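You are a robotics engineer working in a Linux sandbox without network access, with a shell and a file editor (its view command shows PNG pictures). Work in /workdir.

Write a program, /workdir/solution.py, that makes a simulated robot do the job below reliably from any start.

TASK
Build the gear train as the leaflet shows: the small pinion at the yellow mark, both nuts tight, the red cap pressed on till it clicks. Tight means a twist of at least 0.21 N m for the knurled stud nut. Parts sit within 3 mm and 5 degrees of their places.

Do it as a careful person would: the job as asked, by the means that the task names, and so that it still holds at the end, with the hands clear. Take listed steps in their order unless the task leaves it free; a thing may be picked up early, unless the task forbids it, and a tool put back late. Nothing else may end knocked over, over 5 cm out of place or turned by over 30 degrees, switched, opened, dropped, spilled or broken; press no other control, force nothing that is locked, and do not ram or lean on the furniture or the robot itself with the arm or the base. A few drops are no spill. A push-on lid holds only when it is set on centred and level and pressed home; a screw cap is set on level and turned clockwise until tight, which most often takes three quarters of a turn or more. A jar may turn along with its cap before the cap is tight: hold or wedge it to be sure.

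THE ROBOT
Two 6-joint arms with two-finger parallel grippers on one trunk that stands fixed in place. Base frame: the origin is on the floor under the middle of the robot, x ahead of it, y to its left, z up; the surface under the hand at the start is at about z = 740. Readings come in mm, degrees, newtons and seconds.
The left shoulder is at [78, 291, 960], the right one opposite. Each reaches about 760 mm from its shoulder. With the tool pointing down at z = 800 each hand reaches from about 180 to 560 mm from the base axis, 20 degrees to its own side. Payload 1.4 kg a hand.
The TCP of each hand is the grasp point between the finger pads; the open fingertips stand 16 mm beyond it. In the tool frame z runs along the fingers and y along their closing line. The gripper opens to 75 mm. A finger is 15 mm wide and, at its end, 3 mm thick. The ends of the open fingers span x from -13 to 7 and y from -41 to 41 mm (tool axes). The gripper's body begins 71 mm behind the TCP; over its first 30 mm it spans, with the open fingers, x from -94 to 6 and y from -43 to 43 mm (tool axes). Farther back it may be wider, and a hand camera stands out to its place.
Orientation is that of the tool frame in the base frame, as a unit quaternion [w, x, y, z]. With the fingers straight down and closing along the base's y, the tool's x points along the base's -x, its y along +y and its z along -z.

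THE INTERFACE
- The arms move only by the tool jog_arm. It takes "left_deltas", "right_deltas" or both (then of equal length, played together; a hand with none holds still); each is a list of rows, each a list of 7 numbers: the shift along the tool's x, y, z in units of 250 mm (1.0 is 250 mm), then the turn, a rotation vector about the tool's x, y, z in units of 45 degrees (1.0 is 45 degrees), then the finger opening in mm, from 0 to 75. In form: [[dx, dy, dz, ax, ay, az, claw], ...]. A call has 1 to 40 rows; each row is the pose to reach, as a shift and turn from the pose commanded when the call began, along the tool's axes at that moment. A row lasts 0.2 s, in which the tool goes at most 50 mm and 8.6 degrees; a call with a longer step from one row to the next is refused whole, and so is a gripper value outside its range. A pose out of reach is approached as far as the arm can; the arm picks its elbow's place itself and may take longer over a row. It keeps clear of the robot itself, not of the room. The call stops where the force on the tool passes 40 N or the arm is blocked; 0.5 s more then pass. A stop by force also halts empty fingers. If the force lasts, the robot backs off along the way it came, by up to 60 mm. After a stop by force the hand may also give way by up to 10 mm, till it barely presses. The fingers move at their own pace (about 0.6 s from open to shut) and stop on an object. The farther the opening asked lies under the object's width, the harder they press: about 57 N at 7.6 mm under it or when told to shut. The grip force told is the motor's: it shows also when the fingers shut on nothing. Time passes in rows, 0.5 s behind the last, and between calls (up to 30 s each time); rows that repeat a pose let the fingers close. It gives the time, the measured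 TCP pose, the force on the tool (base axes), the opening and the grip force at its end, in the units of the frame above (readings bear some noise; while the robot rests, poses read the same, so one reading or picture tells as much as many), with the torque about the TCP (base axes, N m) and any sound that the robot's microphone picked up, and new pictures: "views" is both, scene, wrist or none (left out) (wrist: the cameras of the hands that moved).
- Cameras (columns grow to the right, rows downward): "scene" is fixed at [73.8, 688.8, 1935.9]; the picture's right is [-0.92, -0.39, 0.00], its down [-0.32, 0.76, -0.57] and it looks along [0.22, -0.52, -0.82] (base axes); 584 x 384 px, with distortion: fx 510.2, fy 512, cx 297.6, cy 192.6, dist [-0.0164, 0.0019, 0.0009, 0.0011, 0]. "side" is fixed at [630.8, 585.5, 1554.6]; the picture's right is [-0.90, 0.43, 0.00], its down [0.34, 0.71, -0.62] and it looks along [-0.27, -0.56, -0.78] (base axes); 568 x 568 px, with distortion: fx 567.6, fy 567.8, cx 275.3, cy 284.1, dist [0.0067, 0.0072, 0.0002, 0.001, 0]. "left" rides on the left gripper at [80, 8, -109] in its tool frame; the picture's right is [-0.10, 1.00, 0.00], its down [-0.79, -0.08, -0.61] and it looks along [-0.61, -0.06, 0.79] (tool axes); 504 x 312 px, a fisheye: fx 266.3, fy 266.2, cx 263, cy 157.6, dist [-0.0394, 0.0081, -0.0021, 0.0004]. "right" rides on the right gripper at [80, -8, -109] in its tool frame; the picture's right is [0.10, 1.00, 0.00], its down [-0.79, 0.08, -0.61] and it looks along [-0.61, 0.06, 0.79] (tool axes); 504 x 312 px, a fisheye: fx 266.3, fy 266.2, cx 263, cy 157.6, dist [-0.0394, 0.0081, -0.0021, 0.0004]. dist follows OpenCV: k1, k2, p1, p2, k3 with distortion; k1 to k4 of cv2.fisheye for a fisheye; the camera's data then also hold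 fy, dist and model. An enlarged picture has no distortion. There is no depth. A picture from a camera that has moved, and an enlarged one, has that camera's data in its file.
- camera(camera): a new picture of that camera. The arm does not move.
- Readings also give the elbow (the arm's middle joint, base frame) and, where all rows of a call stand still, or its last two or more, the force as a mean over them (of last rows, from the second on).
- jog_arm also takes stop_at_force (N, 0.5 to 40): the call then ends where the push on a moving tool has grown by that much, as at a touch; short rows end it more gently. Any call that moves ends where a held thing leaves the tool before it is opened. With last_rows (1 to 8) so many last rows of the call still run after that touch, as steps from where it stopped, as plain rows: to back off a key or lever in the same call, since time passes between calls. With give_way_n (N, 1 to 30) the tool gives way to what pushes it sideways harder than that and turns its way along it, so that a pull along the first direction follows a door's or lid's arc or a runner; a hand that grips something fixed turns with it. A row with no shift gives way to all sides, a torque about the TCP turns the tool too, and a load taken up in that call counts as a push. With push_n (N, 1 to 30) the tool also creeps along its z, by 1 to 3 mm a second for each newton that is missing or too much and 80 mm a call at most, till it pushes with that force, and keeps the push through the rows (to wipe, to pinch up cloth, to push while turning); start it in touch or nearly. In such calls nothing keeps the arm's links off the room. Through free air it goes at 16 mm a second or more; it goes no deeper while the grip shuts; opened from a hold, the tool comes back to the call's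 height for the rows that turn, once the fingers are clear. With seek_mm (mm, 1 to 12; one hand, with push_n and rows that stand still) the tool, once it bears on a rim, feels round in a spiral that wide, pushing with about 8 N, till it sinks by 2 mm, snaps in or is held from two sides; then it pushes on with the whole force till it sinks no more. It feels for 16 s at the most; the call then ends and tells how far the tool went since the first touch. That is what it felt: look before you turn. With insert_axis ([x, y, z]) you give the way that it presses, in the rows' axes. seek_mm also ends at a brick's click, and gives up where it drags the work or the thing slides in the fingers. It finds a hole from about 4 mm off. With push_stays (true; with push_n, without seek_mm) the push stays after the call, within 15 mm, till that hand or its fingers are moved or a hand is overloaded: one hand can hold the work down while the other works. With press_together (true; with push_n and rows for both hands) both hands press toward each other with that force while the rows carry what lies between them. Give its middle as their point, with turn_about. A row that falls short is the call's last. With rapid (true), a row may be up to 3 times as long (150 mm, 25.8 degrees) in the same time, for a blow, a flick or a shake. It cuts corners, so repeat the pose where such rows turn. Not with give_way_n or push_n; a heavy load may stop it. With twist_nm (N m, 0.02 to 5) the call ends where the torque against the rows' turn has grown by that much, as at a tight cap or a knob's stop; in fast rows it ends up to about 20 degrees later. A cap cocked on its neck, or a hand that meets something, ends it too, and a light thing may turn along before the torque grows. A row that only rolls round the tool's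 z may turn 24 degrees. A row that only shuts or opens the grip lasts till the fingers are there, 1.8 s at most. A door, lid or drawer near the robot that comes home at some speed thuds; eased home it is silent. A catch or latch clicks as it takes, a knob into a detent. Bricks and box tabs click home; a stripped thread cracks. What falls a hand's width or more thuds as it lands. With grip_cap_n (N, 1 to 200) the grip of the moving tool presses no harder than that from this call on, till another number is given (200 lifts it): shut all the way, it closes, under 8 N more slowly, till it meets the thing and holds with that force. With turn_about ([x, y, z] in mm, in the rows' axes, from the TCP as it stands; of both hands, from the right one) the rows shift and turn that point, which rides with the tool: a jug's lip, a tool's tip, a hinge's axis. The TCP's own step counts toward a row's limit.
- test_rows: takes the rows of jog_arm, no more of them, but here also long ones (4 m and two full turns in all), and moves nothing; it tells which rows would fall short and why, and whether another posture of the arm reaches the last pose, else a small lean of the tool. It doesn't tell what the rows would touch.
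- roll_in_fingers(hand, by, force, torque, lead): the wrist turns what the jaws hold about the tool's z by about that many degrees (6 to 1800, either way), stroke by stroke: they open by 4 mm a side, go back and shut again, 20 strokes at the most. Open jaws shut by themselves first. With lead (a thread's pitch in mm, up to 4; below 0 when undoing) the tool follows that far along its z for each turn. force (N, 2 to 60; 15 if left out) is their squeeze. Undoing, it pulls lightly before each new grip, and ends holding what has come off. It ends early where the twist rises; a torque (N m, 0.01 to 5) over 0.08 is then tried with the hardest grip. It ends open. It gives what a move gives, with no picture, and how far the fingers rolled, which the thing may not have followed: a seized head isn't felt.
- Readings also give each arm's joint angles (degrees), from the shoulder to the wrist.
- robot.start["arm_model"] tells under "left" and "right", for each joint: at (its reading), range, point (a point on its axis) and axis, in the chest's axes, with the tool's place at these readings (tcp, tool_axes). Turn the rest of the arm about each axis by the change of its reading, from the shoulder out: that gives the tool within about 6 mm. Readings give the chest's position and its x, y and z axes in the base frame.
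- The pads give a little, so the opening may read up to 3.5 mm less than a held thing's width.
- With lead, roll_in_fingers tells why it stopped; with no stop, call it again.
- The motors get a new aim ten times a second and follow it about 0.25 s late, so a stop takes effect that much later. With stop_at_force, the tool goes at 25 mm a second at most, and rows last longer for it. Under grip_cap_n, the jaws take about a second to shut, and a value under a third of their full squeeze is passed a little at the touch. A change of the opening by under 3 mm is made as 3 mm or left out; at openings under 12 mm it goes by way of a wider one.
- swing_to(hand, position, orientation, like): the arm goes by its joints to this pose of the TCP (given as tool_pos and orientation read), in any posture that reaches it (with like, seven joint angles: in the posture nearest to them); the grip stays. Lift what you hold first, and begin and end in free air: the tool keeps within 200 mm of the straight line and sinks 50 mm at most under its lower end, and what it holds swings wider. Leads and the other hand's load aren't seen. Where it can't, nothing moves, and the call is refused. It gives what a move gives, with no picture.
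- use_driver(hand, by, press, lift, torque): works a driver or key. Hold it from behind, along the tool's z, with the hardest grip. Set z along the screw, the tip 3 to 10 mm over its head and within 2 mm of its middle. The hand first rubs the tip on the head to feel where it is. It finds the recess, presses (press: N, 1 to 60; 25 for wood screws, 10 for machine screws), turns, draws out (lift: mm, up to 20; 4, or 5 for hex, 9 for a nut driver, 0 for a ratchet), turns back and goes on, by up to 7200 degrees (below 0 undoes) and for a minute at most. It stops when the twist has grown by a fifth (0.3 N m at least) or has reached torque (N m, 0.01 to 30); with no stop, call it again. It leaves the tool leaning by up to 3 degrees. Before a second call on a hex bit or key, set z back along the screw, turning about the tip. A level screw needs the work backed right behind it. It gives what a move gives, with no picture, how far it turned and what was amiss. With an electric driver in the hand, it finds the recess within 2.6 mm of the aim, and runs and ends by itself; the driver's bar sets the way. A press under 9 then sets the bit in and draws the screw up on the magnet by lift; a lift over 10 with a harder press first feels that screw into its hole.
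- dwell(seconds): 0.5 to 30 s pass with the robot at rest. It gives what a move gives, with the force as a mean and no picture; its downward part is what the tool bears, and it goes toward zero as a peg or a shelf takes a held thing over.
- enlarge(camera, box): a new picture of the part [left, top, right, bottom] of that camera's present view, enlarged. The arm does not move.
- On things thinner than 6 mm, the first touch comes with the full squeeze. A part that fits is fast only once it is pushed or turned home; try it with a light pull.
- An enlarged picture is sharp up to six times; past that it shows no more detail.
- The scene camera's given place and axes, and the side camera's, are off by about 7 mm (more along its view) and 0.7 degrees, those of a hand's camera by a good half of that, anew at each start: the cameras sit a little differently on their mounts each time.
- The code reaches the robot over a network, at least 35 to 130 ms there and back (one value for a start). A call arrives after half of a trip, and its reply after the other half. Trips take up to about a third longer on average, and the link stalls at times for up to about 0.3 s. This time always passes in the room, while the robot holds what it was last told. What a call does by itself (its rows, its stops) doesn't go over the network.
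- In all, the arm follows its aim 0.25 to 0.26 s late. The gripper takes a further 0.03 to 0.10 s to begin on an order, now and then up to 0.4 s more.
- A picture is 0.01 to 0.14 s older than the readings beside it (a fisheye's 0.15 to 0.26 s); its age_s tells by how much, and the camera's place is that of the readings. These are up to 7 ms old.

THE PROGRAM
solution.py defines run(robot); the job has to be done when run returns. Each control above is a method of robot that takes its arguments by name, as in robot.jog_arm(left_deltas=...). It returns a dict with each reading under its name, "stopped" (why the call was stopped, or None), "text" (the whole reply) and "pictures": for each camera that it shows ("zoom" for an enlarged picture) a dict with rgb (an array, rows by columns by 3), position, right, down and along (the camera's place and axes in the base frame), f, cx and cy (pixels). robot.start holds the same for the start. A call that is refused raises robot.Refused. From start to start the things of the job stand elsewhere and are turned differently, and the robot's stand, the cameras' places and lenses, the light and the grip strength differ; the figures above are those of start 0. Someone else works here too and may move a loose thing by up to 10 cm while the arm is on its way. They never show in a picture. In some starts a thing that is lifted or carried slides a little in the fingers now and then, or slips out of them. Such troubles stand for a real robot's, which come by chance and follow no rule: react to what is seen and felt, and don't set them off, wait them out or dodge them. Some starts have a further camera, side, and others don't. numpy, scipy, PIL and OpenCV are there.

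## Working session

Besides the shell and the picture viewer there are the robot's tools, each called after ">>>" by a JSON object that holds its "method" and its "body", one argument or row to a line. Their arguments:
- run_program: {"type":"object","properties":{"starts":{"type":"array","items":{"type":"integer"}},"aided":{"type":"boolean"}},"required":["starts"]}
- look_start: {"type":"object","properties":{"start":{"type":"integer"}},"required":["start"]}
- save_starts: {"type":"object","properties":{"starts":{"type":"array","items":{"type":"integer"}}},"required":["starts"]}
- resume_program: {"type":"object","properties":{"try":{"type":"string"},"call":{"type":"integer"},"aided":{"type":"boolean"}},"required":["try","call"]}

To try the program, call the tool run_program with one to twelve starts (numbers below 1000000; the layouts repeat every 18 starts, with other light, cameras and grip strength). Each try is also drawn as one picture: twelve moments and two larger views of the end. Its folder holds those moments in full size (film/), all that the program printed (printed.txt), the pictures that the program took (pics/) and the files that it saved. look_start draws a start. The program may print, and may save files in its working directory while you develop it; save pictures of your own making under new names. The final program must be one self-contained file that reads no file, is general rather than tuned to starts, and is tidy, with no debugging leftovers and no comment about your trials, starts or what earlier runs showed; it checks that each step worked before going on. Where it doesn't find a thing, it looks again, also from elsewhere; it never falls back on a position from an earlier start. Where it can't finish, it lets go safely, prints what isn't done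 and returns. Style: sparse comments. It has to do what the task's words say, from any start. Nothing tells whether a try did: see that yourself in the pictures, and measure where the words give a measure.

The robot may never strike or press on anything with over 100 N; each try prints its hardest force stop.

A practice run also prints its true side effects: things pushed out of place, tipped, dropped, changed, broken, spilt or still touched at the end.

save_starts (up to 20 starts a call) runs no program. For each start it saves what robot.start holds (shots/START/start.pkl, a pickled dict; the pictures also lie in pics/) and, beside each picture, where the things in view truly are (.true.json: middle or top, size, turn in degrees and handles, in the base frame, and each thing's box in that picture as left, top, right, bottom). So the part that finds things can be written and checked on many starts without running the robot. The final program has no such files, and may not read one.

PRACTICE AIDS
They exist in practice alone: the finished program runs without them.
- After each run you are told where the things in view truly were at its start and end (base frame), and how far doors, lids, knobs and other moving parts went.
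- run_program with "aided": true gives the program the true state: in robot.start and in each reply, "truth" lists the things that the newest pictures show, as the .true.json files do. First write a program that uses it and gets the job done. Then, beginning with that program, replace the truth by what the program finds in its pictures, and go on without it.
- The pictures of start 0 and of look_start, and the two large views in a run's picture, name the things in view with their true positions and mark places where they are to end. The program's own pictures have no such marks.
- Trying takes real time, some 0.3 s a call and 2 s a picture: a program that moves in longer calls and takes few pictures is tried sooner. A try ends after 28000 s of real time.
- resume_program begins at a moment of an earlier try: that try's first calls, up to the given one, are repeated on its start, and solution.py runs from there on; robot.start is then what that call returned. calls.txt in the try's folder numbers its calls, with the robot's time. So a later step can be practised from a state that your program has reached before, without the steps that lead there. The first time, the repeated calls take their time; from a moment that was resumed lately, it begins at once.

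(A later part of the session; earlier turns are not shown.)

View /workdir/pics/a.png

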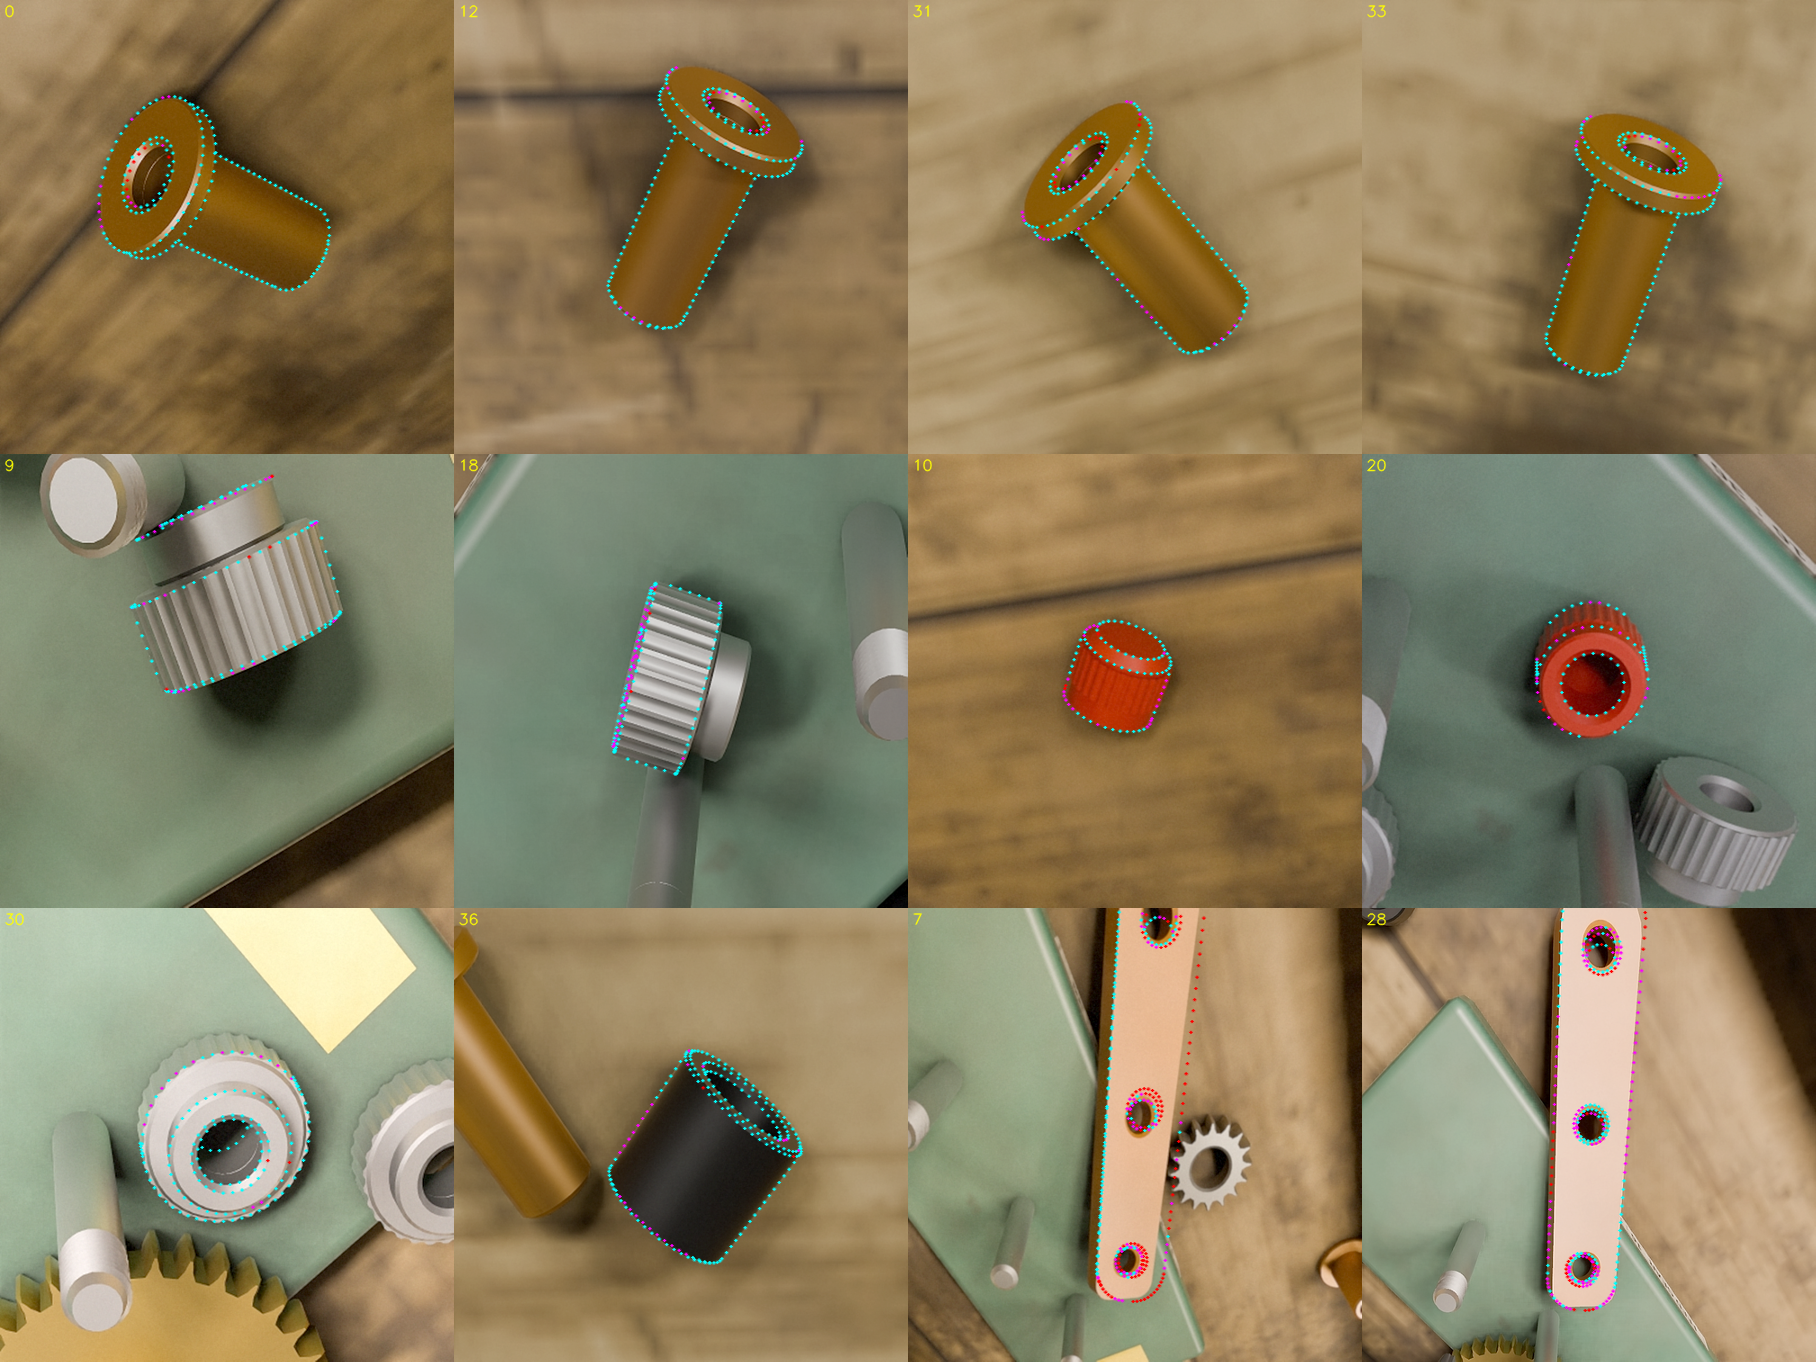

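```bash
cd /workdir && wc -l src/*.py && cat src/a_geom.py src/b_shapes.py src/c_vision.py
```

```text
  130 src/a_geom.py
  193 src/b_shapes.py
  169 src/c_vision.py
   77 src/d_calib.py
  162 src/e_find.py
  199 src/f_arm.py
  118 src/g_plan.py
  240 src/h_bench.py
   82 src/i_planner.py
  186 src/j_hands.py
  205 src/k_job.py
 1761 total
"""Assembles the feed gear train, guided by the two wrist cameras."""
import re
from collections import namedtuple
from itertools import product

import cv2
import numpy as np
from scipy.spatial.transform import Rotation

TABLE = 740.0
UP = np.array([0.0, 0.0, 1.0])
DEG = np.pi / 180


# ---------------------------------------------------------------- geometry

def norm(v):
    return np.linalg.norm(v, axis=-1)


def unit(v):
    return v / (np.linalg.norm(v, axis=-1, keepdims=True) + 1e-12)


def turn(vector):
    return cv2.Rodrigues(np.array(vector, float))[0]


def turn_of(R):
    return Rotation.from_matrix(R[:3, :3]).as_rotvec()


def rot(axis, angle):
    c, s = np.cos(angle), np.sin(angle)
    return np.array([[[1, 0, 0], [0, c, -s], [0, s, c]],
                     [[c, 0, s], [0, 1, 0], [-s, 0, c]],
                     [[c, -s, 0], [s, c, 0], [0, 0, 1]]][axis], float)


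def frame(p=(0, 0, 0), R=np.eye(3)):
    T = np.eye(4)
    T[:3, :3], T[:3, 3] = R, p
    return T


def inv(T):
    return frame(-T[:3, :3].T @ T[:3, 3], T[:3, :3].T)


def apply(T, P):
    return np.asarray(P, float) @ T[:3, :3].T + T[:3, 3]


def moved(T, shift):
    return frame(T[:3, 3] + shift, T[:3, :3])


def raised(T, dz):
    return moved(T, UP * dz)


def heading(v):
    return np.arctan2(v[1], v[0])


def wrap(angle, period=2 * np.pi):
    return (angle + period / 2) % period - period / 2


def lean(T):
    return np.arccos(np.clip(T[2, 2], -1, 1))


def upright(T):
    return frame(T[:3, 3], rot(2, heading(T[:, 0])))


def spun(T, angle):
    return T @ frame(R=rot(2, angle))


def tool_axes(yaw, tilt=0.0):
    """Fingers down, their tips swung forward by tilt, the whole turned by yaw."""
    return rot(2, yaw) @ rot(1, -tilt) @ np.diag([-1.0, 1.0, -1.0])


def blend(A, B, share):
    step = turn(share * turn_of(A[:3, :3].T @ B[:3, :3]))
    return frame(A[:3, 3] + share * (B[:3, 3] - A[:3, 3]), A[:3, :3] @ step)


JOINT_LOW = np.radians([-148, -88, 22, -88, -88, -118])
JOINT_HIGH = np.radians([148, 118, 175, 88, 88, 118])
WRIST_TO_TCP = np.array([44.0, 0.0, 166.3])


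def shoulder(side):
    return np.array([60.0, 300.0 * side, 960.0])


def forward(side, q):
    R, p = rot(2, q[0]), shoulder(side)
    for link, angle in zip(([20, 0, 0], [0, 0, 264], [-60, 0, 245]), q[1:4]):
        p = p + R @ link
        R = R @ rot(1, angle)
    p = p + R @ [0, 0, 74]
    R = R @ rot(0, q[4]) @ rot(2, q[5])
    return frame(p + R @ WRIST_TO_TCP, R)


def inverse(side, T):
    """Joint angles for a tool pose; NaN where it is out of reach."""
    w = apply(T, -WRIST_TO_TCP) - shoulder(side)
    yaw = heading(w)
    M, w = rot(2, -yaw) @ T[:3, :3], rot(2, -yaw) @ w
    pitch = np.arctan2(M[0, 2], M[2, 2]) % (2 * np.pi)
    N = rot(1, -pitch) @ M
    x, z = w[0] - 20 - 74 * np.sin(pitch), w[2] - 74 * np.cos(pitch)
    a, b = 264.0, np.hypot(60, 245)
    c = (x * x + z * z - a * a - b * b) / (2 * a * b)
    bend = np.arccos(c) if abs(c) <= 1 else np.nan
    upper = np.arctan2(x, z) - np.arctan2(b * np.sin(bend), a + b * np.cos(bend))
    elbow = bend + np.arctan2(60, 245)
    return np.array([yaw, upper, elbow, pitch - upper - elbow,
                     np.arctan2(-N[1, 2], N[2, 2]), np.arctan2(-N[0, 1], N[0, 0])])


def joint_margin(q):
    margin = np.minimum(q - JOINT_LOW, JOINT_HIGH - q).min()
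    return -1.0 if np.isnan(margin) else margin


# ---------------------------------------------------------------- shapes
# edges(eye) gives rows of point, tangent and, for the green plate's borders,
# the way in which the picture gets redder. inside(P) tells what a shape hides.

def edge_rows(P, tangent, redder=(0, 0, 0)):
    return np.hstack([P, np.broadcast_to(tangent, P.shape), np.broadcast_to(redder, P.shape)])


def line(a, b, step=2.0, redder=(0, 0, 0)):
    a, b = np.array(a, float), np.array(b, float)
    n = max(1, int(round(norm(b - a) / step)))
    return edge_rows(a + (np.arange(n)[:, None] + 0.5) / n * (b - a), unit(b - a), redder)


def ring(r, z, centre=(0, 0), arc=(0, 2 * np.pi)):
    n = int(np.clip(r * 4, 20, 56) * (arc[1] - arc[0]) / (2 * np.pi))
    a = arc[0] + (np.arange(n) + 0.5) / n * (arc[1] - arc[0])
    c, s = np.cos(a), np.sin(a)
    return edge_rows(np.c_[centre[0] + r * c, centre[1] + r * s, z + 0 * a], np.c_[-s, c, 0 * a])


def flanks(eye, r, z0, z1, centre=(0, 0)):
    """The two outlines of an upright cylinder."""
    v = eye[:2] - centre
    spread = np.arccos(min(r / (norm(v) + 1e-9), 1))
    feet = [centre + r * np.array([np.cos(a), np.sin(a)]) for a in heading(v) + np.array([-spread, spread])]
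    return np.vstack([line([*f, z0], [*f, z1], 1.5) for f in feet])


def teeth(count, z, root, root_half, tip, tip_half):
    corners = np.array([[root, -root_half, z], [tip, -tip_half, z], [tip, tip_half, z], [root, root_half, z]])
    rows = []
    for k in range(count):
        c = corners @ rot(2, 2 * np.pi * k / count).T
        following = rot(2, 2 * np.pi * (k + 1) / count) @ corners[0]
        rows += [line(c[0], c[1], 2.5), line(c[2], c[3], 2.5), line(c[3], following, 2.5)]
    return np.vstack(rows)


class Turned:
    """A round part. Its profile, its bore and the rings seen from above and below are (radius, height) pairs."""

    def __init__(self, outer, bore, rings, under, walls=(), wheels=()):
        self.outer, self.bore, self.walls = np.array(outer, float), np.array(bore, float), walls
        self.height, self.radius = self.outer[-1, 1], self.outer[:, 0].max()
        self.fixed = np.vstack([ring(r, z) for r, z in rings] + [teeth(*w) for w in wheels])
        self.under = np.vstack([ring(r, z) for r, z in under] + [teeth(w[0], 0, *w[2:]) for w in wheels[-1:]])
        self.period = 2 * np.pi / np.gcd.reduce([w[0] for w in wheels]) if wheels else 0.0
        self.pitch = 2 * np.pi / max(w[0] for w in wheels) if wheels else 0.0
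        self.skin = np.vstack([ring(r + 3.5 * any(r == w[2] for w in wheels), z)[::2, :3] for r, z in outer])

    def edges(self, eye):
        return np.vstack([self.fixed] + [self.under] * int(eye[2] < 0) + [flanks(eye, *w) for w in self.walls])

    def inside(self, P):
        r, z = np.hypot(P[..., 0], P[..., 1]), P[..., 2]
        return ((z > 0.1) & (z < self.height - 0.1) & (r < np.interp(z, *self.outer.T[::-1]) - 0.15)
                & (r > np.interp(z, *self.bore.T[::-1]) + 0.15))


class Bar:
    """The tie bar; x points to its round end."""
    height, radius, period, pitch = 10.0, 68.0, 2 * np.pi, 0.0

    def __init__(self, half=68.0, side=14.0, square=7.0, rounded=12.5, hole=5.3, chamfer=1.2):
        self.half, self.side, self.corners, self.hole, self.chamfer = half, side, (square, rounded), hole, chamfer
        rows = []
        for z in (0.0, self.height):
            rows += [line([square - half, s * side, z], [half - rounded, s * side, z], 3) for s in (-1, 1)]
            rows.append(line([-half, square - side, z], [-half, side - square, z]))
            for k, (sx, sy, r) in enumerate([(1, 1, rounded), (-1, 1, square), (-1, -1, square), (1, -1, rounded)]):
                rows.append(ring(r, z, (sx * (half - r), sy * (side - r)), (k * np.pi / 2, (k + 1) * np.pi / 2)))
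        for at in ((-52, 0), (0, 0), (52, 0)):
            rows += [ring(hole + chamfer, 10, at), ring(hole, 10 - chamfer, at), ring(hole, chamfer, at)]
        self.fixed = np.vstack(rows)
        self.skin = self.fixed[::2, :3]

    def edges(self, eye):
        return self.fixed

    def inside(self, P):
        corner, rise = np.where(P[..., 0] < 0, *self.corners), np.abs(P[..., 2] - 5)
        out = np.maximum(np.abs(P[..., :2]) - [self.half, self.side] + corner[..., None], 0)
        hole = np.hypot(wrap(P[..., 0], 52), P[..., 1]) - np.maximum(rise - 5 + self.chamfer, 0)
        return (norm(out) < corner - 0.15) & (rise < 4.9) & (hole > self.hole + 0.15)


class Plate:
    """The origin is under the middle stud at the height of the plate's top; y points to the yellow mark."""
    level = TABLE + 22
    half, fillet, skirt, label = (51.95, 114.7), 5.4, 16.8, 4.2
    mark = (20.5, 90.55, 109.3, 0.25)
    studs = {1: 66.1, 0: 61.1, -1: 66.1}
    shank, tips = 4.96, {1: (3.43, 4.75, 2.3), 0: (3.4, 4.9, 1.8)}

    def __init__(self, fitted=(), with_studs=True):
        self.fitted, self.with_studs = fitted, with_studs

    def edges(self, eye):
        rows = []
        for axis in (0, 1):
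            along = np.eye(3)[1 - axis] * (self.half[1 - axis] - 10)
            for out in np.eye(3)[axis] * [[-1], [1]]:
                side = out * self.half[axis]
                if eye @ out < self.half[axis]:
                    centre = side - (out + UP) * self.fillet
                    normal = unit(np.cross(along, centre - eye))
                    normal *= np.sign(normal @ out)
                    rim = centre + normal * self.fillet
                    rows.append(line(rim - along, rim + along, 4, normal))
                    continue
                foot, print_top = side - UP * self.skirt, side - UP * self.label
                for a, b in [(-1, -0.65), (0.65, 1)] if out[0] < 0 else [(-1, 1)]:
                    rows.append(line(foot + a * along, foot + b * along, 6, out - UP))
                if out[0] < 0 and eye @ out > self.half[0] + 12:
                    rows.append(line(print_top - 0.53 * along, print_top + 0.53 * along, 4, -UP))
        x, y0, y1, z = self.mark
        corners = np.array([[-x, y0, z], [x, y0, z], [x, y1, z], [-x, y1, z]])
        for a, b in zip(corners, np.roll(corners, -1, 0)):
            rows.append(line(a + unit(b - a) * 2, b - unit(b - a) * 2, 2, np.cross(UP, unit(b - a))))
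        for k, top in self.studs.items() if self.with_studs else ():
            at, (face, cone, length) = (0, 52 * k), self.tips[abs(k)]
            rows += [flanks(eye, self.shank, 8, top - 5, at), ring(face, top, at), ring(cone, top - length, at)]
        for part in self.fitted if self.with_studs else ():
            if part.name == "bush":
                rows.append(part.shape.edges(eye - part.place)[::2] + np.r_[part.place, np.zeros(6)])
        return np.vstack(rows)

    def inside(self, P):
        k = np.clip(np.round(P[..., 1] / 52), -1, 1)
        r = np.hypot(P[..., 0], P[..., 1] - 52 * k)
        depth = np.where(k, self.studs[1], self.studs[0]) - 0.1 - P[..., 2]
        hit = (P[..., 2] > 0) & (depth > 0) & (r < np.minimum(3.1 + 0.5 * depth, 4.8))
        for part in self.fitted:
            near = (P[..., 2] < part.place[2] + part.shape.height) & (np.abs(P[..., 1] - part.place[1]) < part.shape.radius)
            hit[near] |= part.shape.inside(apply(inv(part.pose), P[near]))
        return hit


class Fingers:
    """Both fingers in the tool frame; outlines as (x, thickness, z)."""
    back = np.array([[7, 1, 16], [6.8, 2.82, 15.7], [6.8, 7.57, -11.2], [7.1, 10.5, -19], [6.8, 17.5, -35]])
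    pad = np.array([[7, 0, 16], [-4.25, 0, 15.9], [-16.7, 0, 2], [-31, 0, -19.8]])

    def __init__(self, opening):
        self.opening = opening

    def edges(self, eye):
        rows = []
        for s in (-1, 1):
            for outline in (self.back, self.pad):
                P = (outline + [0, self.opening / 2, 0]) * [1, s, 1]
                rows += [line(a, b, 1.0) for a, b in zip(P, P[1:])]
        return np.vstack(rows)

    def inside(self, P, margin=0.5):
        x, t, z = P[..., 0], np.abs(P[..., 1]) - self.opening / 2, P[..., 2]
        return ((z < 16 + margin) & (z > -75) & (x < 7 + margin) & (t > -margin)
                & (x > np.interp(z, [-75, -25, 2, 16], [-85, -35, -17, -5]) - margin)
                & (t < np.interp(z, [-75, -45, -11, 16], [30, 24, 7.6, 3]) + margin))


def spacer(h):
    return Turned([(12, 0), (12.5, 0.5), (12.5, h - 0.6), (11.9, h)], [(9.2, 0), (8.2, 1), (8.2, h - 1), (9.2, h)],
                  [(8.2, h - 1), (9.2, h), (11.87, h), (12.5, h - 0.6), (12.5, 0.5), (8.2, 1)], [(9.2, 0), (11.87, 0)],
                  [(12.5, 1.5, h - 1.5)])


SMALL_TEETH, LARGE_TEETH = (13.5, 1.49, 16.6, 0.09), (33.5, 1.7, 36.5, 0.02)
SHAPES = {
    "bush": Turned([(13, 0), (13, 4), (7.95, 4.01), (7.95, 41), (6.95, 42)], [(5.25, 0), (5.25, 42)],
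                   [(5.3, 42), (6.95, 42), (7.95, 41), (7.95, 4), (12.4, 4), (13, 3.4), (13, 0.3)], [(5.3, 0), (6.3, 0)],
                   [(7.95, 5, 40)]),
    "pinion": Turned([(13.5, 0), (13.5, 12)], [(9.2, 0), (8.2, 1), (8.2, 11), (9.2, 12)],
                     [(8.2, 11), (9.2, 12), (8.2, 1)], [(9.2, 0)], wheels=[(16, 12, *SMALL_TEETH)]),
    "short spacer": spacer(13),
    "long spacer": spacer(25),
    "double gear": Turned([(33.5, 0), (33.5, 12), (15.5, 12.01), (15.5, 34), (13.5, 37)],
                          [(9.2, 0), (8.2, 1), (8.2, 36), (9.2, 37)], [(8.2, 36), (9.2, 37)], [(8.2, 1), (9.2, 0)],
                          wheels=[(16, 37, *SMALL_TEETH), (36, 12, *LARGE_TEETH)]),
    "brass gear": Turned([(33.5, 0), (33.5, 12), (15, 12.01), (15, 23.35), (14.35, 24)],
                         [(9.2, 0), (8.2, 1), (8.2, 23), (9.2, 24)], [(8.2, 23), (9.2, 24), (14.35, 24), (15, 23.35), (15, 12)],
                         [(8.2, 1), (9.2, 0)], [(15, 13, 22.5)], [(36, 12, *LARGE_TEETH)]),
    "tie bar": Bar(),
    "nut": Turned([(10, 0), (10, 6.4), (13.95, 6.9), (13.95, 17), (12.7, 18)], [(6.33, 0), (5.3, 1), (5.3, 17), (6.33, 18)],
                  [(5.3, 17), (6.33, 18), (12.73, 18), (13.53, 17.6), (13.95, 6.9)], [(5.3, 1), (6.33, 0), (10, 0.3)],
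                  [(13.95, 8, 16)]),
    "cap": Turned([(9.4, 0), (9.4, 13.5), (9.1, 14), (7.1, 16)], [(-1, 0), (-1, 16)], [(7.07, 16), (9.1, 14), (9.4, 0.75)],
                  [(5.3, 0)], [(9.4, 1, 13)]),
}
REVERSIBLE = ("pinion", "short spacer", "long spacer", "tie bar")


# ---------------------------------------------------------------- vision

RAY = np.cumsum(np.minimum(0.4 * 1.18 ** np.arange(48), 4.0))


class View:
    """An undistorted picture with the pose of its camera."""

    def __init__(self, picture, camera):
        self.rgb, self.camera = picture["rgb"], camera
        self.f, self.centre = picture["f"], np.array([picture["cx"], picture["cy"]])
        self.size = np.array(self.rgb.shape[1::-1])
        self.light = self.rgb.astype(np.float32) + 16
        self.cache = {}

    def project(self, P):
        X = apply(inv(self.camera), P)
        return self.f * X[..., :2] / np.maximum(X[..., 2:], 1) + self.centre

    def ray(self, pixel):
        pixel = np.asarray(pixel, float)
        return np.concatenate([(pixel - self.centre) / self.f, np.ones_like(pixel[..., :1])], -1) @ self.camera[:3, :3].T

    def on_level(self, pixel, z):
        ray = self.ray(pixel)
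        return self.camera[:3, 3] + ray * (z - self.camera[2, 3]) / np.minimum(ray[..., 2:], -0.02)

    def shows(self, pixel, border=3):
        return ((pixel > border) & (pixel < self.size - 1 - border)).all(-1)

    def pixels_per_mm(self, P):
        return self.f / np.maximum(apply(inv(self.camera), P)[..., 2], 20)

    def sample(self, pixels, blur):
        blur = round(blur * 2) / 2 + 0.25
        if blur not in self.cache:
            self.cache[blur] = cv2.GaussianBlur(self.light, (0, 0), blur)
        pixels = pixels.astype(np.float32)
        return cv2.remap(self.cache[blur], pixels[..., 0], pixels[..., 1], cv2.INTER_LINEAR,
                         borderMode=cv2.BORDER_REPLICATE)

    def edge_maps(self, shrink):
        """How clearly an edge with each of eight normals runs through each pixel of the shrunk picture."""
        if ("maps", shrink) not in self.cache:
            small = np.log(cv2.GaussianBlur(self.light, (0, 0), 0.6 * shrink)[::shrink, ::shrink])
            gx, gy = (cv2.Sobel(small, cv2.CV_32F, 1 - k, k) / 8 for k in (0, 1))
            xx, xy, yy = (gx * gx).sum(2), (gx * gy).sum(2), (gy * gy).sum(2)
            strength = np.sqrt(xx + yy)
            normal = 0.5 * np.arctan2(2 * xy, xx - yy)
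            strength = strength / (strength + cv2.GaussianBlur(strength, (0, 0), 2.5) + 0.04)
            maps = [strength * (np.cos(normal - k * np.pi / 8) ** 8 - 0.27) for k in range(8)]
            self.cache["maps", shrink] = np.array([cv2.GaussianBlur(m, (0, 0), 0.6) for m in maps], np.float32)
        return self.cache["maps", shrink]


def hidden(P, eye, things):
    steps = P[:, None] + unit(eye - P)[:, None] * RAY[:, None]
    out = np.zeros(len(P), bool)
    for shape, T in things:
        out |= shape.inside(apply(inv(T), steps)).any(1)
    return out


def seen_edges(view, shape, T, hiders=()):
    eye = view.camera[:3, 3]
    E = shape.edges(apply(inv(T), eye))
    E = E[view.shows(view.project(apply(T, E[:, :3])))]
    own = [] if isinstance(shape, Fingers) else [(shape, T)]
    return E[~hidden(apply(T, E[:, :3]), eye, own + list(hiders))]


def in_picture(view, E, T):
    """Pixels and unit normals of edge rows."""
    u = view.project(apply(T, E[:, :3]))
    t = unit(view.project(apply(T, E[:, :3] + 0.1 * E[:, 3:6])) - u)
    n = np.c_[-t[:, 1], t[:, 0]]
    redder = ((view.project(apply(T, E[:, :3] + 0.1 * E[:, 6:])) - u) * n).sum(1)
    return u, np.where(redder[:, None] < 0, -n, n)


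def find_edges(view, E, T, reach):
    """Looks along each edge's normal; gives the pixel found, the normal and whether there was an edge."""
    u, n = in_picture(view, E, T)
    span = np.clip(reach * np.median(view.pixels_per_mm(apply(T, E[:, :3]))), 2.5, 90)
    blur, step = max(0.7, span / 12), max(0.5, span / 16)
    s = np.arange(-np.ceil(span / step) - 2, np.ceil(span / step) + 3) * step
    across = u[:, None] + s[None, :, None] * n[:, None]
    colour = sum(view.sample(across + o * (n @ [[0, 1], [-1, 0]])[:, None], blur) for o in (-1.5, 0, 1.5)) / 3
    redness = np.log(colour[..., 0] / colour[..., 1])
    contrast = norm((colour[:, 2:] - colour[:, :-2]) / colour.mean(1, keepdims=True))
    response = np.where(E[:, 6:].any(1)[:, None], 2.5 * (redness[:, 2:] - redness[:, :-2]), contrast)
    response *= (blur + 0.5) / (2 * step)
    a, b, c = response[:, :-2], response[:, 1:-1], response[:, 2:]
    s = s[2:-2]
    peaks = np.where((b >= a) & (b >= c) & (b > 0.045), np.sqrt(np.abs(b)) * np.exp(-(s / span) ** 2), 0)
    pick = np.arange(len(u)), peaks.argmax(1)
    a, b, c = a[pick], b[pick], c[pick]
    offset = s[pick[1]] + step * np.clip((a - c) / (2 * (a - 2 * b + c) - 1e-9), -1, 1)
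    return u + offset[:, None] * n, n, peaks[pick] > 0


def sweep(view, shape, poses, reach, hiders=(), grain=0.45):
    """The best of the poses, each slid across the picture by up to reach; gives its score, pose and pixel shift."""
    scale = view.pixels_per_mm(poses[0][:3, 3])
    shrink = max(1, int(round(scale * grain)))
    maps, r = view.edge_maps(shrink), int(reach * scale / shrink) + 1
    if ("padded", shrink, r) not in view.cache:
        view.cache["padded", shrink, r] = np.pad(maps, ((0, 0), (r, r + 1), (r, r + 1)))
    maps = view.cache["padded", shrink, r]
    best = (-1.0, poses[0], np.zeros(2))
    for T in poses:
        E = seen_edges(view, shape, T, hiders)
        if len(E) < 20:
            continue
        u, n = in_picture(view, E, T)
        total = np.zeros((2 * r + 1, 2 * r + 1), np.float32)
        for (x, y), k in zip(np.rint(u / shrink).astype(int), np.rint(heading(n.T) / np.pi * 8).astype(int) % 8):
            total += maps[k, y:y + 2 * r + 1, x:x + 2 * r + 1]
        y, x = np.unravel_index(total.argmax(), total.shape)
        score = total[y, x] / (len(E) + 20)
        if score > best[0]:
            best = (score, T, np.array([x - r, y - r], float) * shrink)
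    return best


def slide(view, T, shift, normal, anchor=(0, 0, 0)):
    """Moves a pose within a plane so that its anchor point moves by so many pixels."""
    p, eye = apply(T, anchor), view.camera[:3, 3]
    ray = view.ray(view.project(p) + shift)
    return moved(T, eye + ray * ((p - eye) @ normal) / (ray @ normal) - p)


class Fit:
    """Refines a pose against the picture's edges.

    sigma gives how far the pose may be off the prior: degrees about, then mm along, the axes of the frame 'about'.
    """

    def __init__(self, views, shape, T, sigma, reaches, hiders=(), about=None, prior=None):
        prior = T if prior is None else prior
        about = frame(prior[:3, 3]) if about is None else about
        stiffness = np.diag(1 / (np.array(sigma) * np.repeat([DEG, 1], 3)) ** 2)
        self.shape, self.pose, self.support, self.count, self.information = shape, T, 0.0, 0, stiffness * 0
        for reach in reaches:
            found = [(v, E, *find_edges(v, E, self.pose, reach)) for v in views
                     for E in [seen_edges(v, shape, self.pose, hiders)] if len(E)]
            if not found:
                return
            for k in range(4):
                r, J, scale, good = (np.concatenate(a) for a in zip(*(self.rows(about, *f) for f in found)))
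                spread = np.maximum(0.6, scale * reach / (1.5 if k < 2 else 4))
                weight = good / (1 + (r / spread) ** 2) ** 2 / np.maximum(spread, 0.15 * scale) ** 2 / 4
                self.information = J.T @ (J * weight[:, None])
                off = inv(about) @ self.pose @ inv(prior) @ about
                off = np.r_[turn_of(off), off[:3, 3]]
                d = -np.linalg.solve(self.information + stiffness, J.T @ (weight * r) + stiffness @ off)
                self.pose = about @ frame(d[3:], turn(d[:3])) @ inv(about) @ self.pose
            self.count = len(r)
            self.support = np.mean(good & (np.abs(r) < np.maximum(0.9, 0.25 * scale)))

    def rows(self, about, view, E, pixel, n, good):
        P = apply(self.pose, E[:, :3])
        X = apply(inv(view.camera), P)
        r = ((view.project(P) - pixel) * n).sum(1)
        g = np.c_[n, -(n * X[:, :2]).sum(1) / X[:, 2]] * (view.f / X[:, 2:])
        g = g @ view.camera[:3, :3].T @ about[:3, :3]
        return r, np.c_[np.cross(apply(inv(about), P), g), g], view.f / X[:, 2], good
```

```bash
cd /workdir && cat src/d_calib.py src/e_find.py
```

```text
# ---------------------------------------------------------------- calibration

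def twist(T):
    return np.r_[turn_of(T), T[:3, 3]]


def gravity_load(q):
    """About how much the arm's weight loads each joint; 1 is stretched out level."""
    pitch = np.cumsum(q[1:4])
    hand = rot(1, pitch[2]) @ rot(0, q[4]) @ rot(2, q[5]) @ [0.06, 0, 0.6]
    wrist = hand[0] + 0.7 * np.sin(pitch[2])
    elbow = 0.4 * wrist + np.sin(pitch[1] - 0.24)
    return np.array([0, 0.5 * elbow + 0.9 * np.sin(pitch[0]), elbow, wrist, -hand[1], 0])


class Calibration:
    """Where one hand truly is, given its readings.

    Unknowns, all found from pictures of the plate: joint offsets, joint sag, the mount's tilt and height, and a
    small twist at the tool.
    """
    mean = np.r_[np.zeros(6), 0, 0.3, 0, 1.0, 1.0, 0, 0, -0.4, 0, np.zeros(6)]
    spread = np.r_[0.6, 1.2, 1.2, 2, 1.5, 2.5, 0.01, 0.5, 0.5, 0.6, 0.7, 0.01, 0.3, 0.4, 1.5, [0.2] * 3, [0.7] * 3]
    slack = np.r_[np.array([0.2, 0.2, 0.3]) * DEG, 0.7, 0.8, 0.7]

    def __init__(self, side):
        self.side, self.x, self.sightings = side, self.mean.copy(), []

    def terms(self, x):
        pivot = frame(shoulder(self.side))
        mount = pivot @ frame(UP * x[14], turn([x[12] * DEG, x[13] * DEG, 0])) @ inv(pivot)
        return x[:6] * DEG, x[6:12] * DEG, mount, frame(x[18:], turn(x[15:18] * DEG))

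    def true_pose(self, q, terms=None):
        offset, sag, mount, tool = terms or self.terms(self.x)
        return mount @ forward(self.side, q + offset + sag * gravity_load(q)) @ tool

    def joints(self, T):
        offset, sag, mount, tool = self.terms(self.x)
        q = inverse(self.side, inv(mount) @ T @ inv(tool)) - offset
        return q - sag * gravity_load(q - sag * gravity_load(q))

    def add(self, q, plate_in_hand, information):
        covariance = np.linalg.inv(information + 1e-4 * np.eye(6)) + np.diag(self.slack ** 2)
        self.sightings.append((q, plate_in_hand, np.linalg.cholesky(np.linalg.inv(covariance)).T))

    def misfit(self, x, plate):
        terms = self.terms(x)
        r = [W @ twist(inv(self.true_pose(q, terms)) @ plate @ inv(seen)) for q, seen, W in self.sightings]
        return np.concatenate([v / (1 + v @ v / 12) ** 0.25 for v in r] + [(x - self.mean) / self.spread])


def calibrate(calibrations, plate):
    """Adjusts the hands' calibrations and the plate's place together; gives the plate's pose."""
    def plate_at(y):
        return frame([y[0], y[1], Plate.level], rot(2, y[2] * DEG))

    y, n = np.r_[plate[:2, 3], heading(plate[:, 0]) / DEG], len(Calibration.mean)
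    for _ in range(10):
        blocks, misfits = [], []
        for k, c in enumerate(calibrations):
            r = c.misfit(c.x, plate_at(y))
            J = np.zeros((len(r), 3 + n * len(calibrations)))
            for i, e in enumerate(np.eye(3 + n) * 1e-4):
                J[:, i if i < 3 else i + k * n] = (c.misfit(c.x + e[3:], plate_at(y + e[:3])) - r) / 1e-4
            blocks.append(J)
            misfits.append(r)
        J, r = np.vstack(blocks), np.concatenate(misfits)
        step = np.linalg.solve(J.T @ J + 1e-6 * np.eye(J.shape[1]), J.T @ r)
        y = y - step[:3]
        for k, c in enumerate(calibrations):
            c.x = c.x - step[3 + k * n:3 + (k + 1) * n]
        if norm(J @ step) < 0.3:
            break
    return plate_at(y)


# ---------------------------------------------------------------- finding parts

def round_spots(view, level=TABLE + 22, scale=1.4):
    """Pixels at which level circles of a bore's size show, best first."""
    corners = view.on_level(np.array([[0, 0], [0, 1], [1, 0], [1, 1]]) * view.size, level)[:, :2]
    low, high = np.maximum(corners.min(0), [130, -600]), np.minimum(corners.max(0), [790, 600])
    if (high - low < 30).any():
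        return []
    x, y = np.meshgrid(*(np.arange(a, b, 1 / scale) for a, b in zip(low, high)))
    pixels = view.project(np.dstack([x, y, x * 0 + level]))
    flat = np.log(view.sample(pixels, 0.5 * view.pixels_per_mm([*(low + high) / 2, level]) / scale))
    gx, gy = (cv2.Sobel(flat, cv2.CV_32F, 1 - k, k) / 8 for k in (0, 1))
    xx, xy, yy = (gx * gx).sum(2), (gx * gy).sum(2), (gy * gy).sum(2)
    damp = view.shows(pixels) / (xx + yy + 0.04 ** 2)
    a, b = ((xx - yy) * damp).astype(np.float32), (2 * xy * damp).astype(np.float32)
    u, v = np.meshgrid(*[np.arange(-16, 17) / scale] * 2)
    angle, score = 2 * np.arctan2(v, u), 0
    for radius in (5.6, 8.4):
        band = np.exp(-0.5 * ((np.hypot(u, v) - radius) / 0.7) ** 2)
        score = np.maximum(score, sum(cv2.filter2D(m, -1, band * f(angle) / band.sum()) for m, f in ((a, np.cos), (b, np.sin))))
    peaks = (score > 0.2) & (score >= cv2.dilate(score, np.ones((9, 9))))
    return pixels[peaks][np.argsort(-score[peaks])][:45]


def turns(shape, yaw=0.0):
    return yaw + (np.arange(4) / 4 * shape.pitch if shape.pitch else np.zeros(1))


def tint(view, shape, T):
    """Brightness, redness and blueness of a part's top against what is around it, and the surround's own blueness."""
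    a = np.linspace(0, 2 * np.pi, 24, endpoint=False)
    circle = np.c_[np.cos(a), np.sin(a), 0 * a]
    if isinstance(shape, Bar):
        top, around = circle * [44, 10, 0] + UP * 10, circle * [95, 45, 0]
    else:
        top = circle * (shape.outer[-1, 0] + shape.bore[-1, 0]) / 2 + UP * shape.height
        around = circle * (shape.radius + 22) + UP * shape.height / 2
    own, rest = (np.median(np.log(view.sample(view.project(apply(T, P))[None], 0.7)[0]) @ [[0, 1, 0], [1, -1, -1], [0, 0, 1]], 0)
                 for P in (top, around))
    return np.r_[own - rest, rest[2], rest[1]]


def parts_in(view, hiders, kinds):
    """Upright parts in a picture, as (score, kind, pose)."""
    spots, found = round_spots(view), []
    for kind in kinds:
        shape = SHAPES[kind]
        places = [view.on_level(s, TABLE + shape.height) - UP * shape.height for s in spots]
        for p in places:
            if kind == "tie bar":
                mates = [m for m in places if abs(norm(m - p) - 52) < 4]
                poses = [frame(c, rot(2, heading(m - p) + a * DEG)) for m in mates for c in (p, m) for a in (-1.5, 0, 1.5)]
            else:
                poses = [frame(p, rot(2, a)) for a in turns(shape)]
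            if poses:
                score, T, shift = sweep(view, shape, poses, 3, hiders)
                if score > 0.07:
                    found.append((score, kind, slide(view, T, shift, UP, UP * shape.height * 0.7)))
    return sorted(found, key=lambda f: -f[0])


def attitudes(name):
    """The ways in which a part that was dropped may be turned."""
    shape = SHAPES[name]
    if name == "tie bar":
        leans = [rot(1, pitch * DEG) @ rot(0, roll * DEG)
                 for pitch, roll in ((0, 0), (0, 90), (13, 0), (-13, 0), (26, 0), (-26, 0), (0, 40), (0, -40))]
        return [rot(2, yaw * DEG) @ R for yaw in range(0, 180, 6) for R in leans]
    if shape.radius > 30:
        leans, step = (0, 14, 28, 45, 152, 166, 180), 30
    else:
        leans, step = (0, 25, 50, 82 if name == "bush" else 90) + (() if name in REVERSIBLE else (130, 180)), 12
    return [rot(2, yaw * DEG) @ rot(1, a * DEG) @ rot(2, spin) for a in leans
            for yaw in range(0, 360, 360 if a % 180 == 0 else step if 50 < a < 130 else 30) for spin in turns(shape)[::2]]


def fit_tumbled(view, name, guess, hiders, reach, spread=1.0):
    """Fits a part that lies anyhow near a guess; gives the sweep's score and the fit."""
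    shape = SHAPES[name]
    middle, ray = UP * shape.height / 2, unit(guess[:3, 3] - view.camera[:3, 3])
    step = spread * (3 if name == "tie bar" else 8) * DEG
    about = frame(apply(guess, middle))
    tips = [about @ frame(R=turn(guess[:3, :3] @ axis * step)) @ inv(about) @ guess
            for axis in product((-1, 0, 1), (-1, 0, 1), (-1, 0, 1) if name == "tie bar" else (0,))]
    poses = [spun(T, a) for T in tips for a in turns(shape)]
    _, T, shift = sweep(view, shape, poses, reach, hiders)
    T = slide(view, T, shift, ray, middle)
    score, T, shift = sweep(view, shape, [moved(T, ray * d * spread) for d in range(-12, 13, 4)], 2, hiders)
    T = slide(view, T, shift, ray, middle)
    spins = [0] if name != "double gear" else np.arange(0, 90, 10) * DEG
    fits = (Fit([view], shape, spun(T, a), [8, 8, 8 if shape.period else 0.01, 10, 10, 10], [2, 1.2, 0.8, 0.5, 0.5], hiders,
                T @ frame(middle)) for a in spins)
    return score, max(fits, key=lambda fit: fit.support)


def tumbled_in(view, name, spots, hiders):
    """For each spot, the pose in which a part resting near it would fit the picture best, with its score."""
    shape, found = SHAPES[name], []
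    for spot in spots:
        poses = [resting(shape, R, spot) for R in attitudes(name)]
        for group in (poses[k::3] for k in range(3)):
            score, T, shift = sweep(view, shape, group, 32, hiders, 1.3 if name == "tie bar" else 0.7)
            found.append((score, slide(view, T, shift, UP, UP * shape.height / 2)))
    return sorted(found, key=lambda f: -f[0])


def green_patch(view):
    """Middle, heading of the long side, and area of the largest green patch, taken to lie at the plate's height."""
    smooth = cv2.GaussianBlur(view.light, (0, 0), 1.5)
    redness = np.log(smooth[..., 0] / smooth[..., 1])
    green = (redness < min(np.percentile(redness, 70) - 0.24, 0.03)) & (smooth[..., 1] > 1.06 * smooth[..., 2])
    count, labels = cv2.connectedComponents(cv2.morphologyEx(green.astype(np.uint8), cv2.MORPH_OPEN, np.ones((5, 5))))
    best = None
    for k in range(1, count):
        points = view.on_level(np.argwhere(labels == k)[::5, ::-1], Plate.level)[:, :2].astype(np.float32)
        area = 5 * (view.pixels_per_mm(np.c_[points, np.full(len(points), Plate.level)]) ** -2).sum()
        if len(points) > 100 and (best is None or area > best[2]):
            middle, (w, h), angle = cv2.minAreaRect(points)
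            best = np.array([*middle, Plate.level]), (angle + 90 * (h > w)) * DEG, area
    return best


def fit_plate(views, guess, fitted, hiders, tool, doubt):
    """The plate's pose in pictures from one spot; doubt is how far, in mm, the guess may be off."""
    sigma = [2, 2, 2.5] + [max(doubt, 4)] * 3
    reaches = [r for r in (40, 28, 18, 12, 8, 5, 3) if r <= doubt]
    rough = Fit(views[:1], Plate(fitted, False), guess, sigma, reaches, hiders, tool)
    starts = [(rough.pose, []), (rough.pose, [5, 3.5]), (guess, [5, 3.5])]
    fits = [Fit(views, Plate(fitted), T, sigma, wide + [2, 1.2, 0.7], hiders, tool, guess) for T, wide in starts]
    return max(fits, key=lambda fit: fit.support)


def leaflet_in(views):
    """The middle of the white leaflet's lower edge, with x pointing into its stand, and how clearly it shows."""
    slope, across = unit(np.array([1.0, 0, 2])), np.array([0, 1.0, 0])
    rim = [(across * y, slope, [-1, 0, 0]) for y in np.linspace(-195, 195, 14)]
    rim += [(across * 210 * s + slope * d, -s * across, s * across) for s in (-1, 1) for d in np.linspace(25, 175, 6)]
    at, inward, outward = np.array(rim).transpose(1, 0, 2)
    best = (0.0, frame([600, 0, TABLE]))
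    for step, count, gap in ((20, 13, 16), (5, 4, 6)):
        grid = np.arange(-count, count + 1) * step
        shifts = np.array([(x, y, 0) for x in grid for y in grid])[:, None]
        start, best = best[1], (-1.0, best[1])
        for T in (spun(start, a) for a in grid / 7 * DEG):
            score = 0
            for view in views:
                pixels = [view.project(apply(T, at + gap * d) + shifts) for d in (inward, outward)]
                inner, outer = (np.log(view.sample(p, 1)) @ [-1, 0, 1.2] for p in pixels)
                score = score + (np.clip(inner - outer, -0.7, 0.7) * view.shows(pixels[0]) * view.shows(pixels[1])).mean(1)
            if score.max() / len(views) > best[0]:
                best = score.max() / len(views), moved(T, shifts[score.argmax(), 0])
    return best


def fit_fingers(picture, mount, opening):
    """The camera's true place in the tool frame, and how well the fingers' outline bore it out."""
    view, fingers = View(picture, mount), Fingers(opening)
    _, T, shift = sweep(view, fingers, [frame(mount[:3, 2] * d) for d in np.arange(-18, 19, 1.5)], 16, grain=0.6)
    fit = Fit([view], fingers, slide(view, T, shift, mount[:3, 2]), [0.4] * 3 + [5] * 3, [2, 1, 0.5, 0.3], (), mount, frame())
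    return inv(fit.pose) @ mount, fit.support
```

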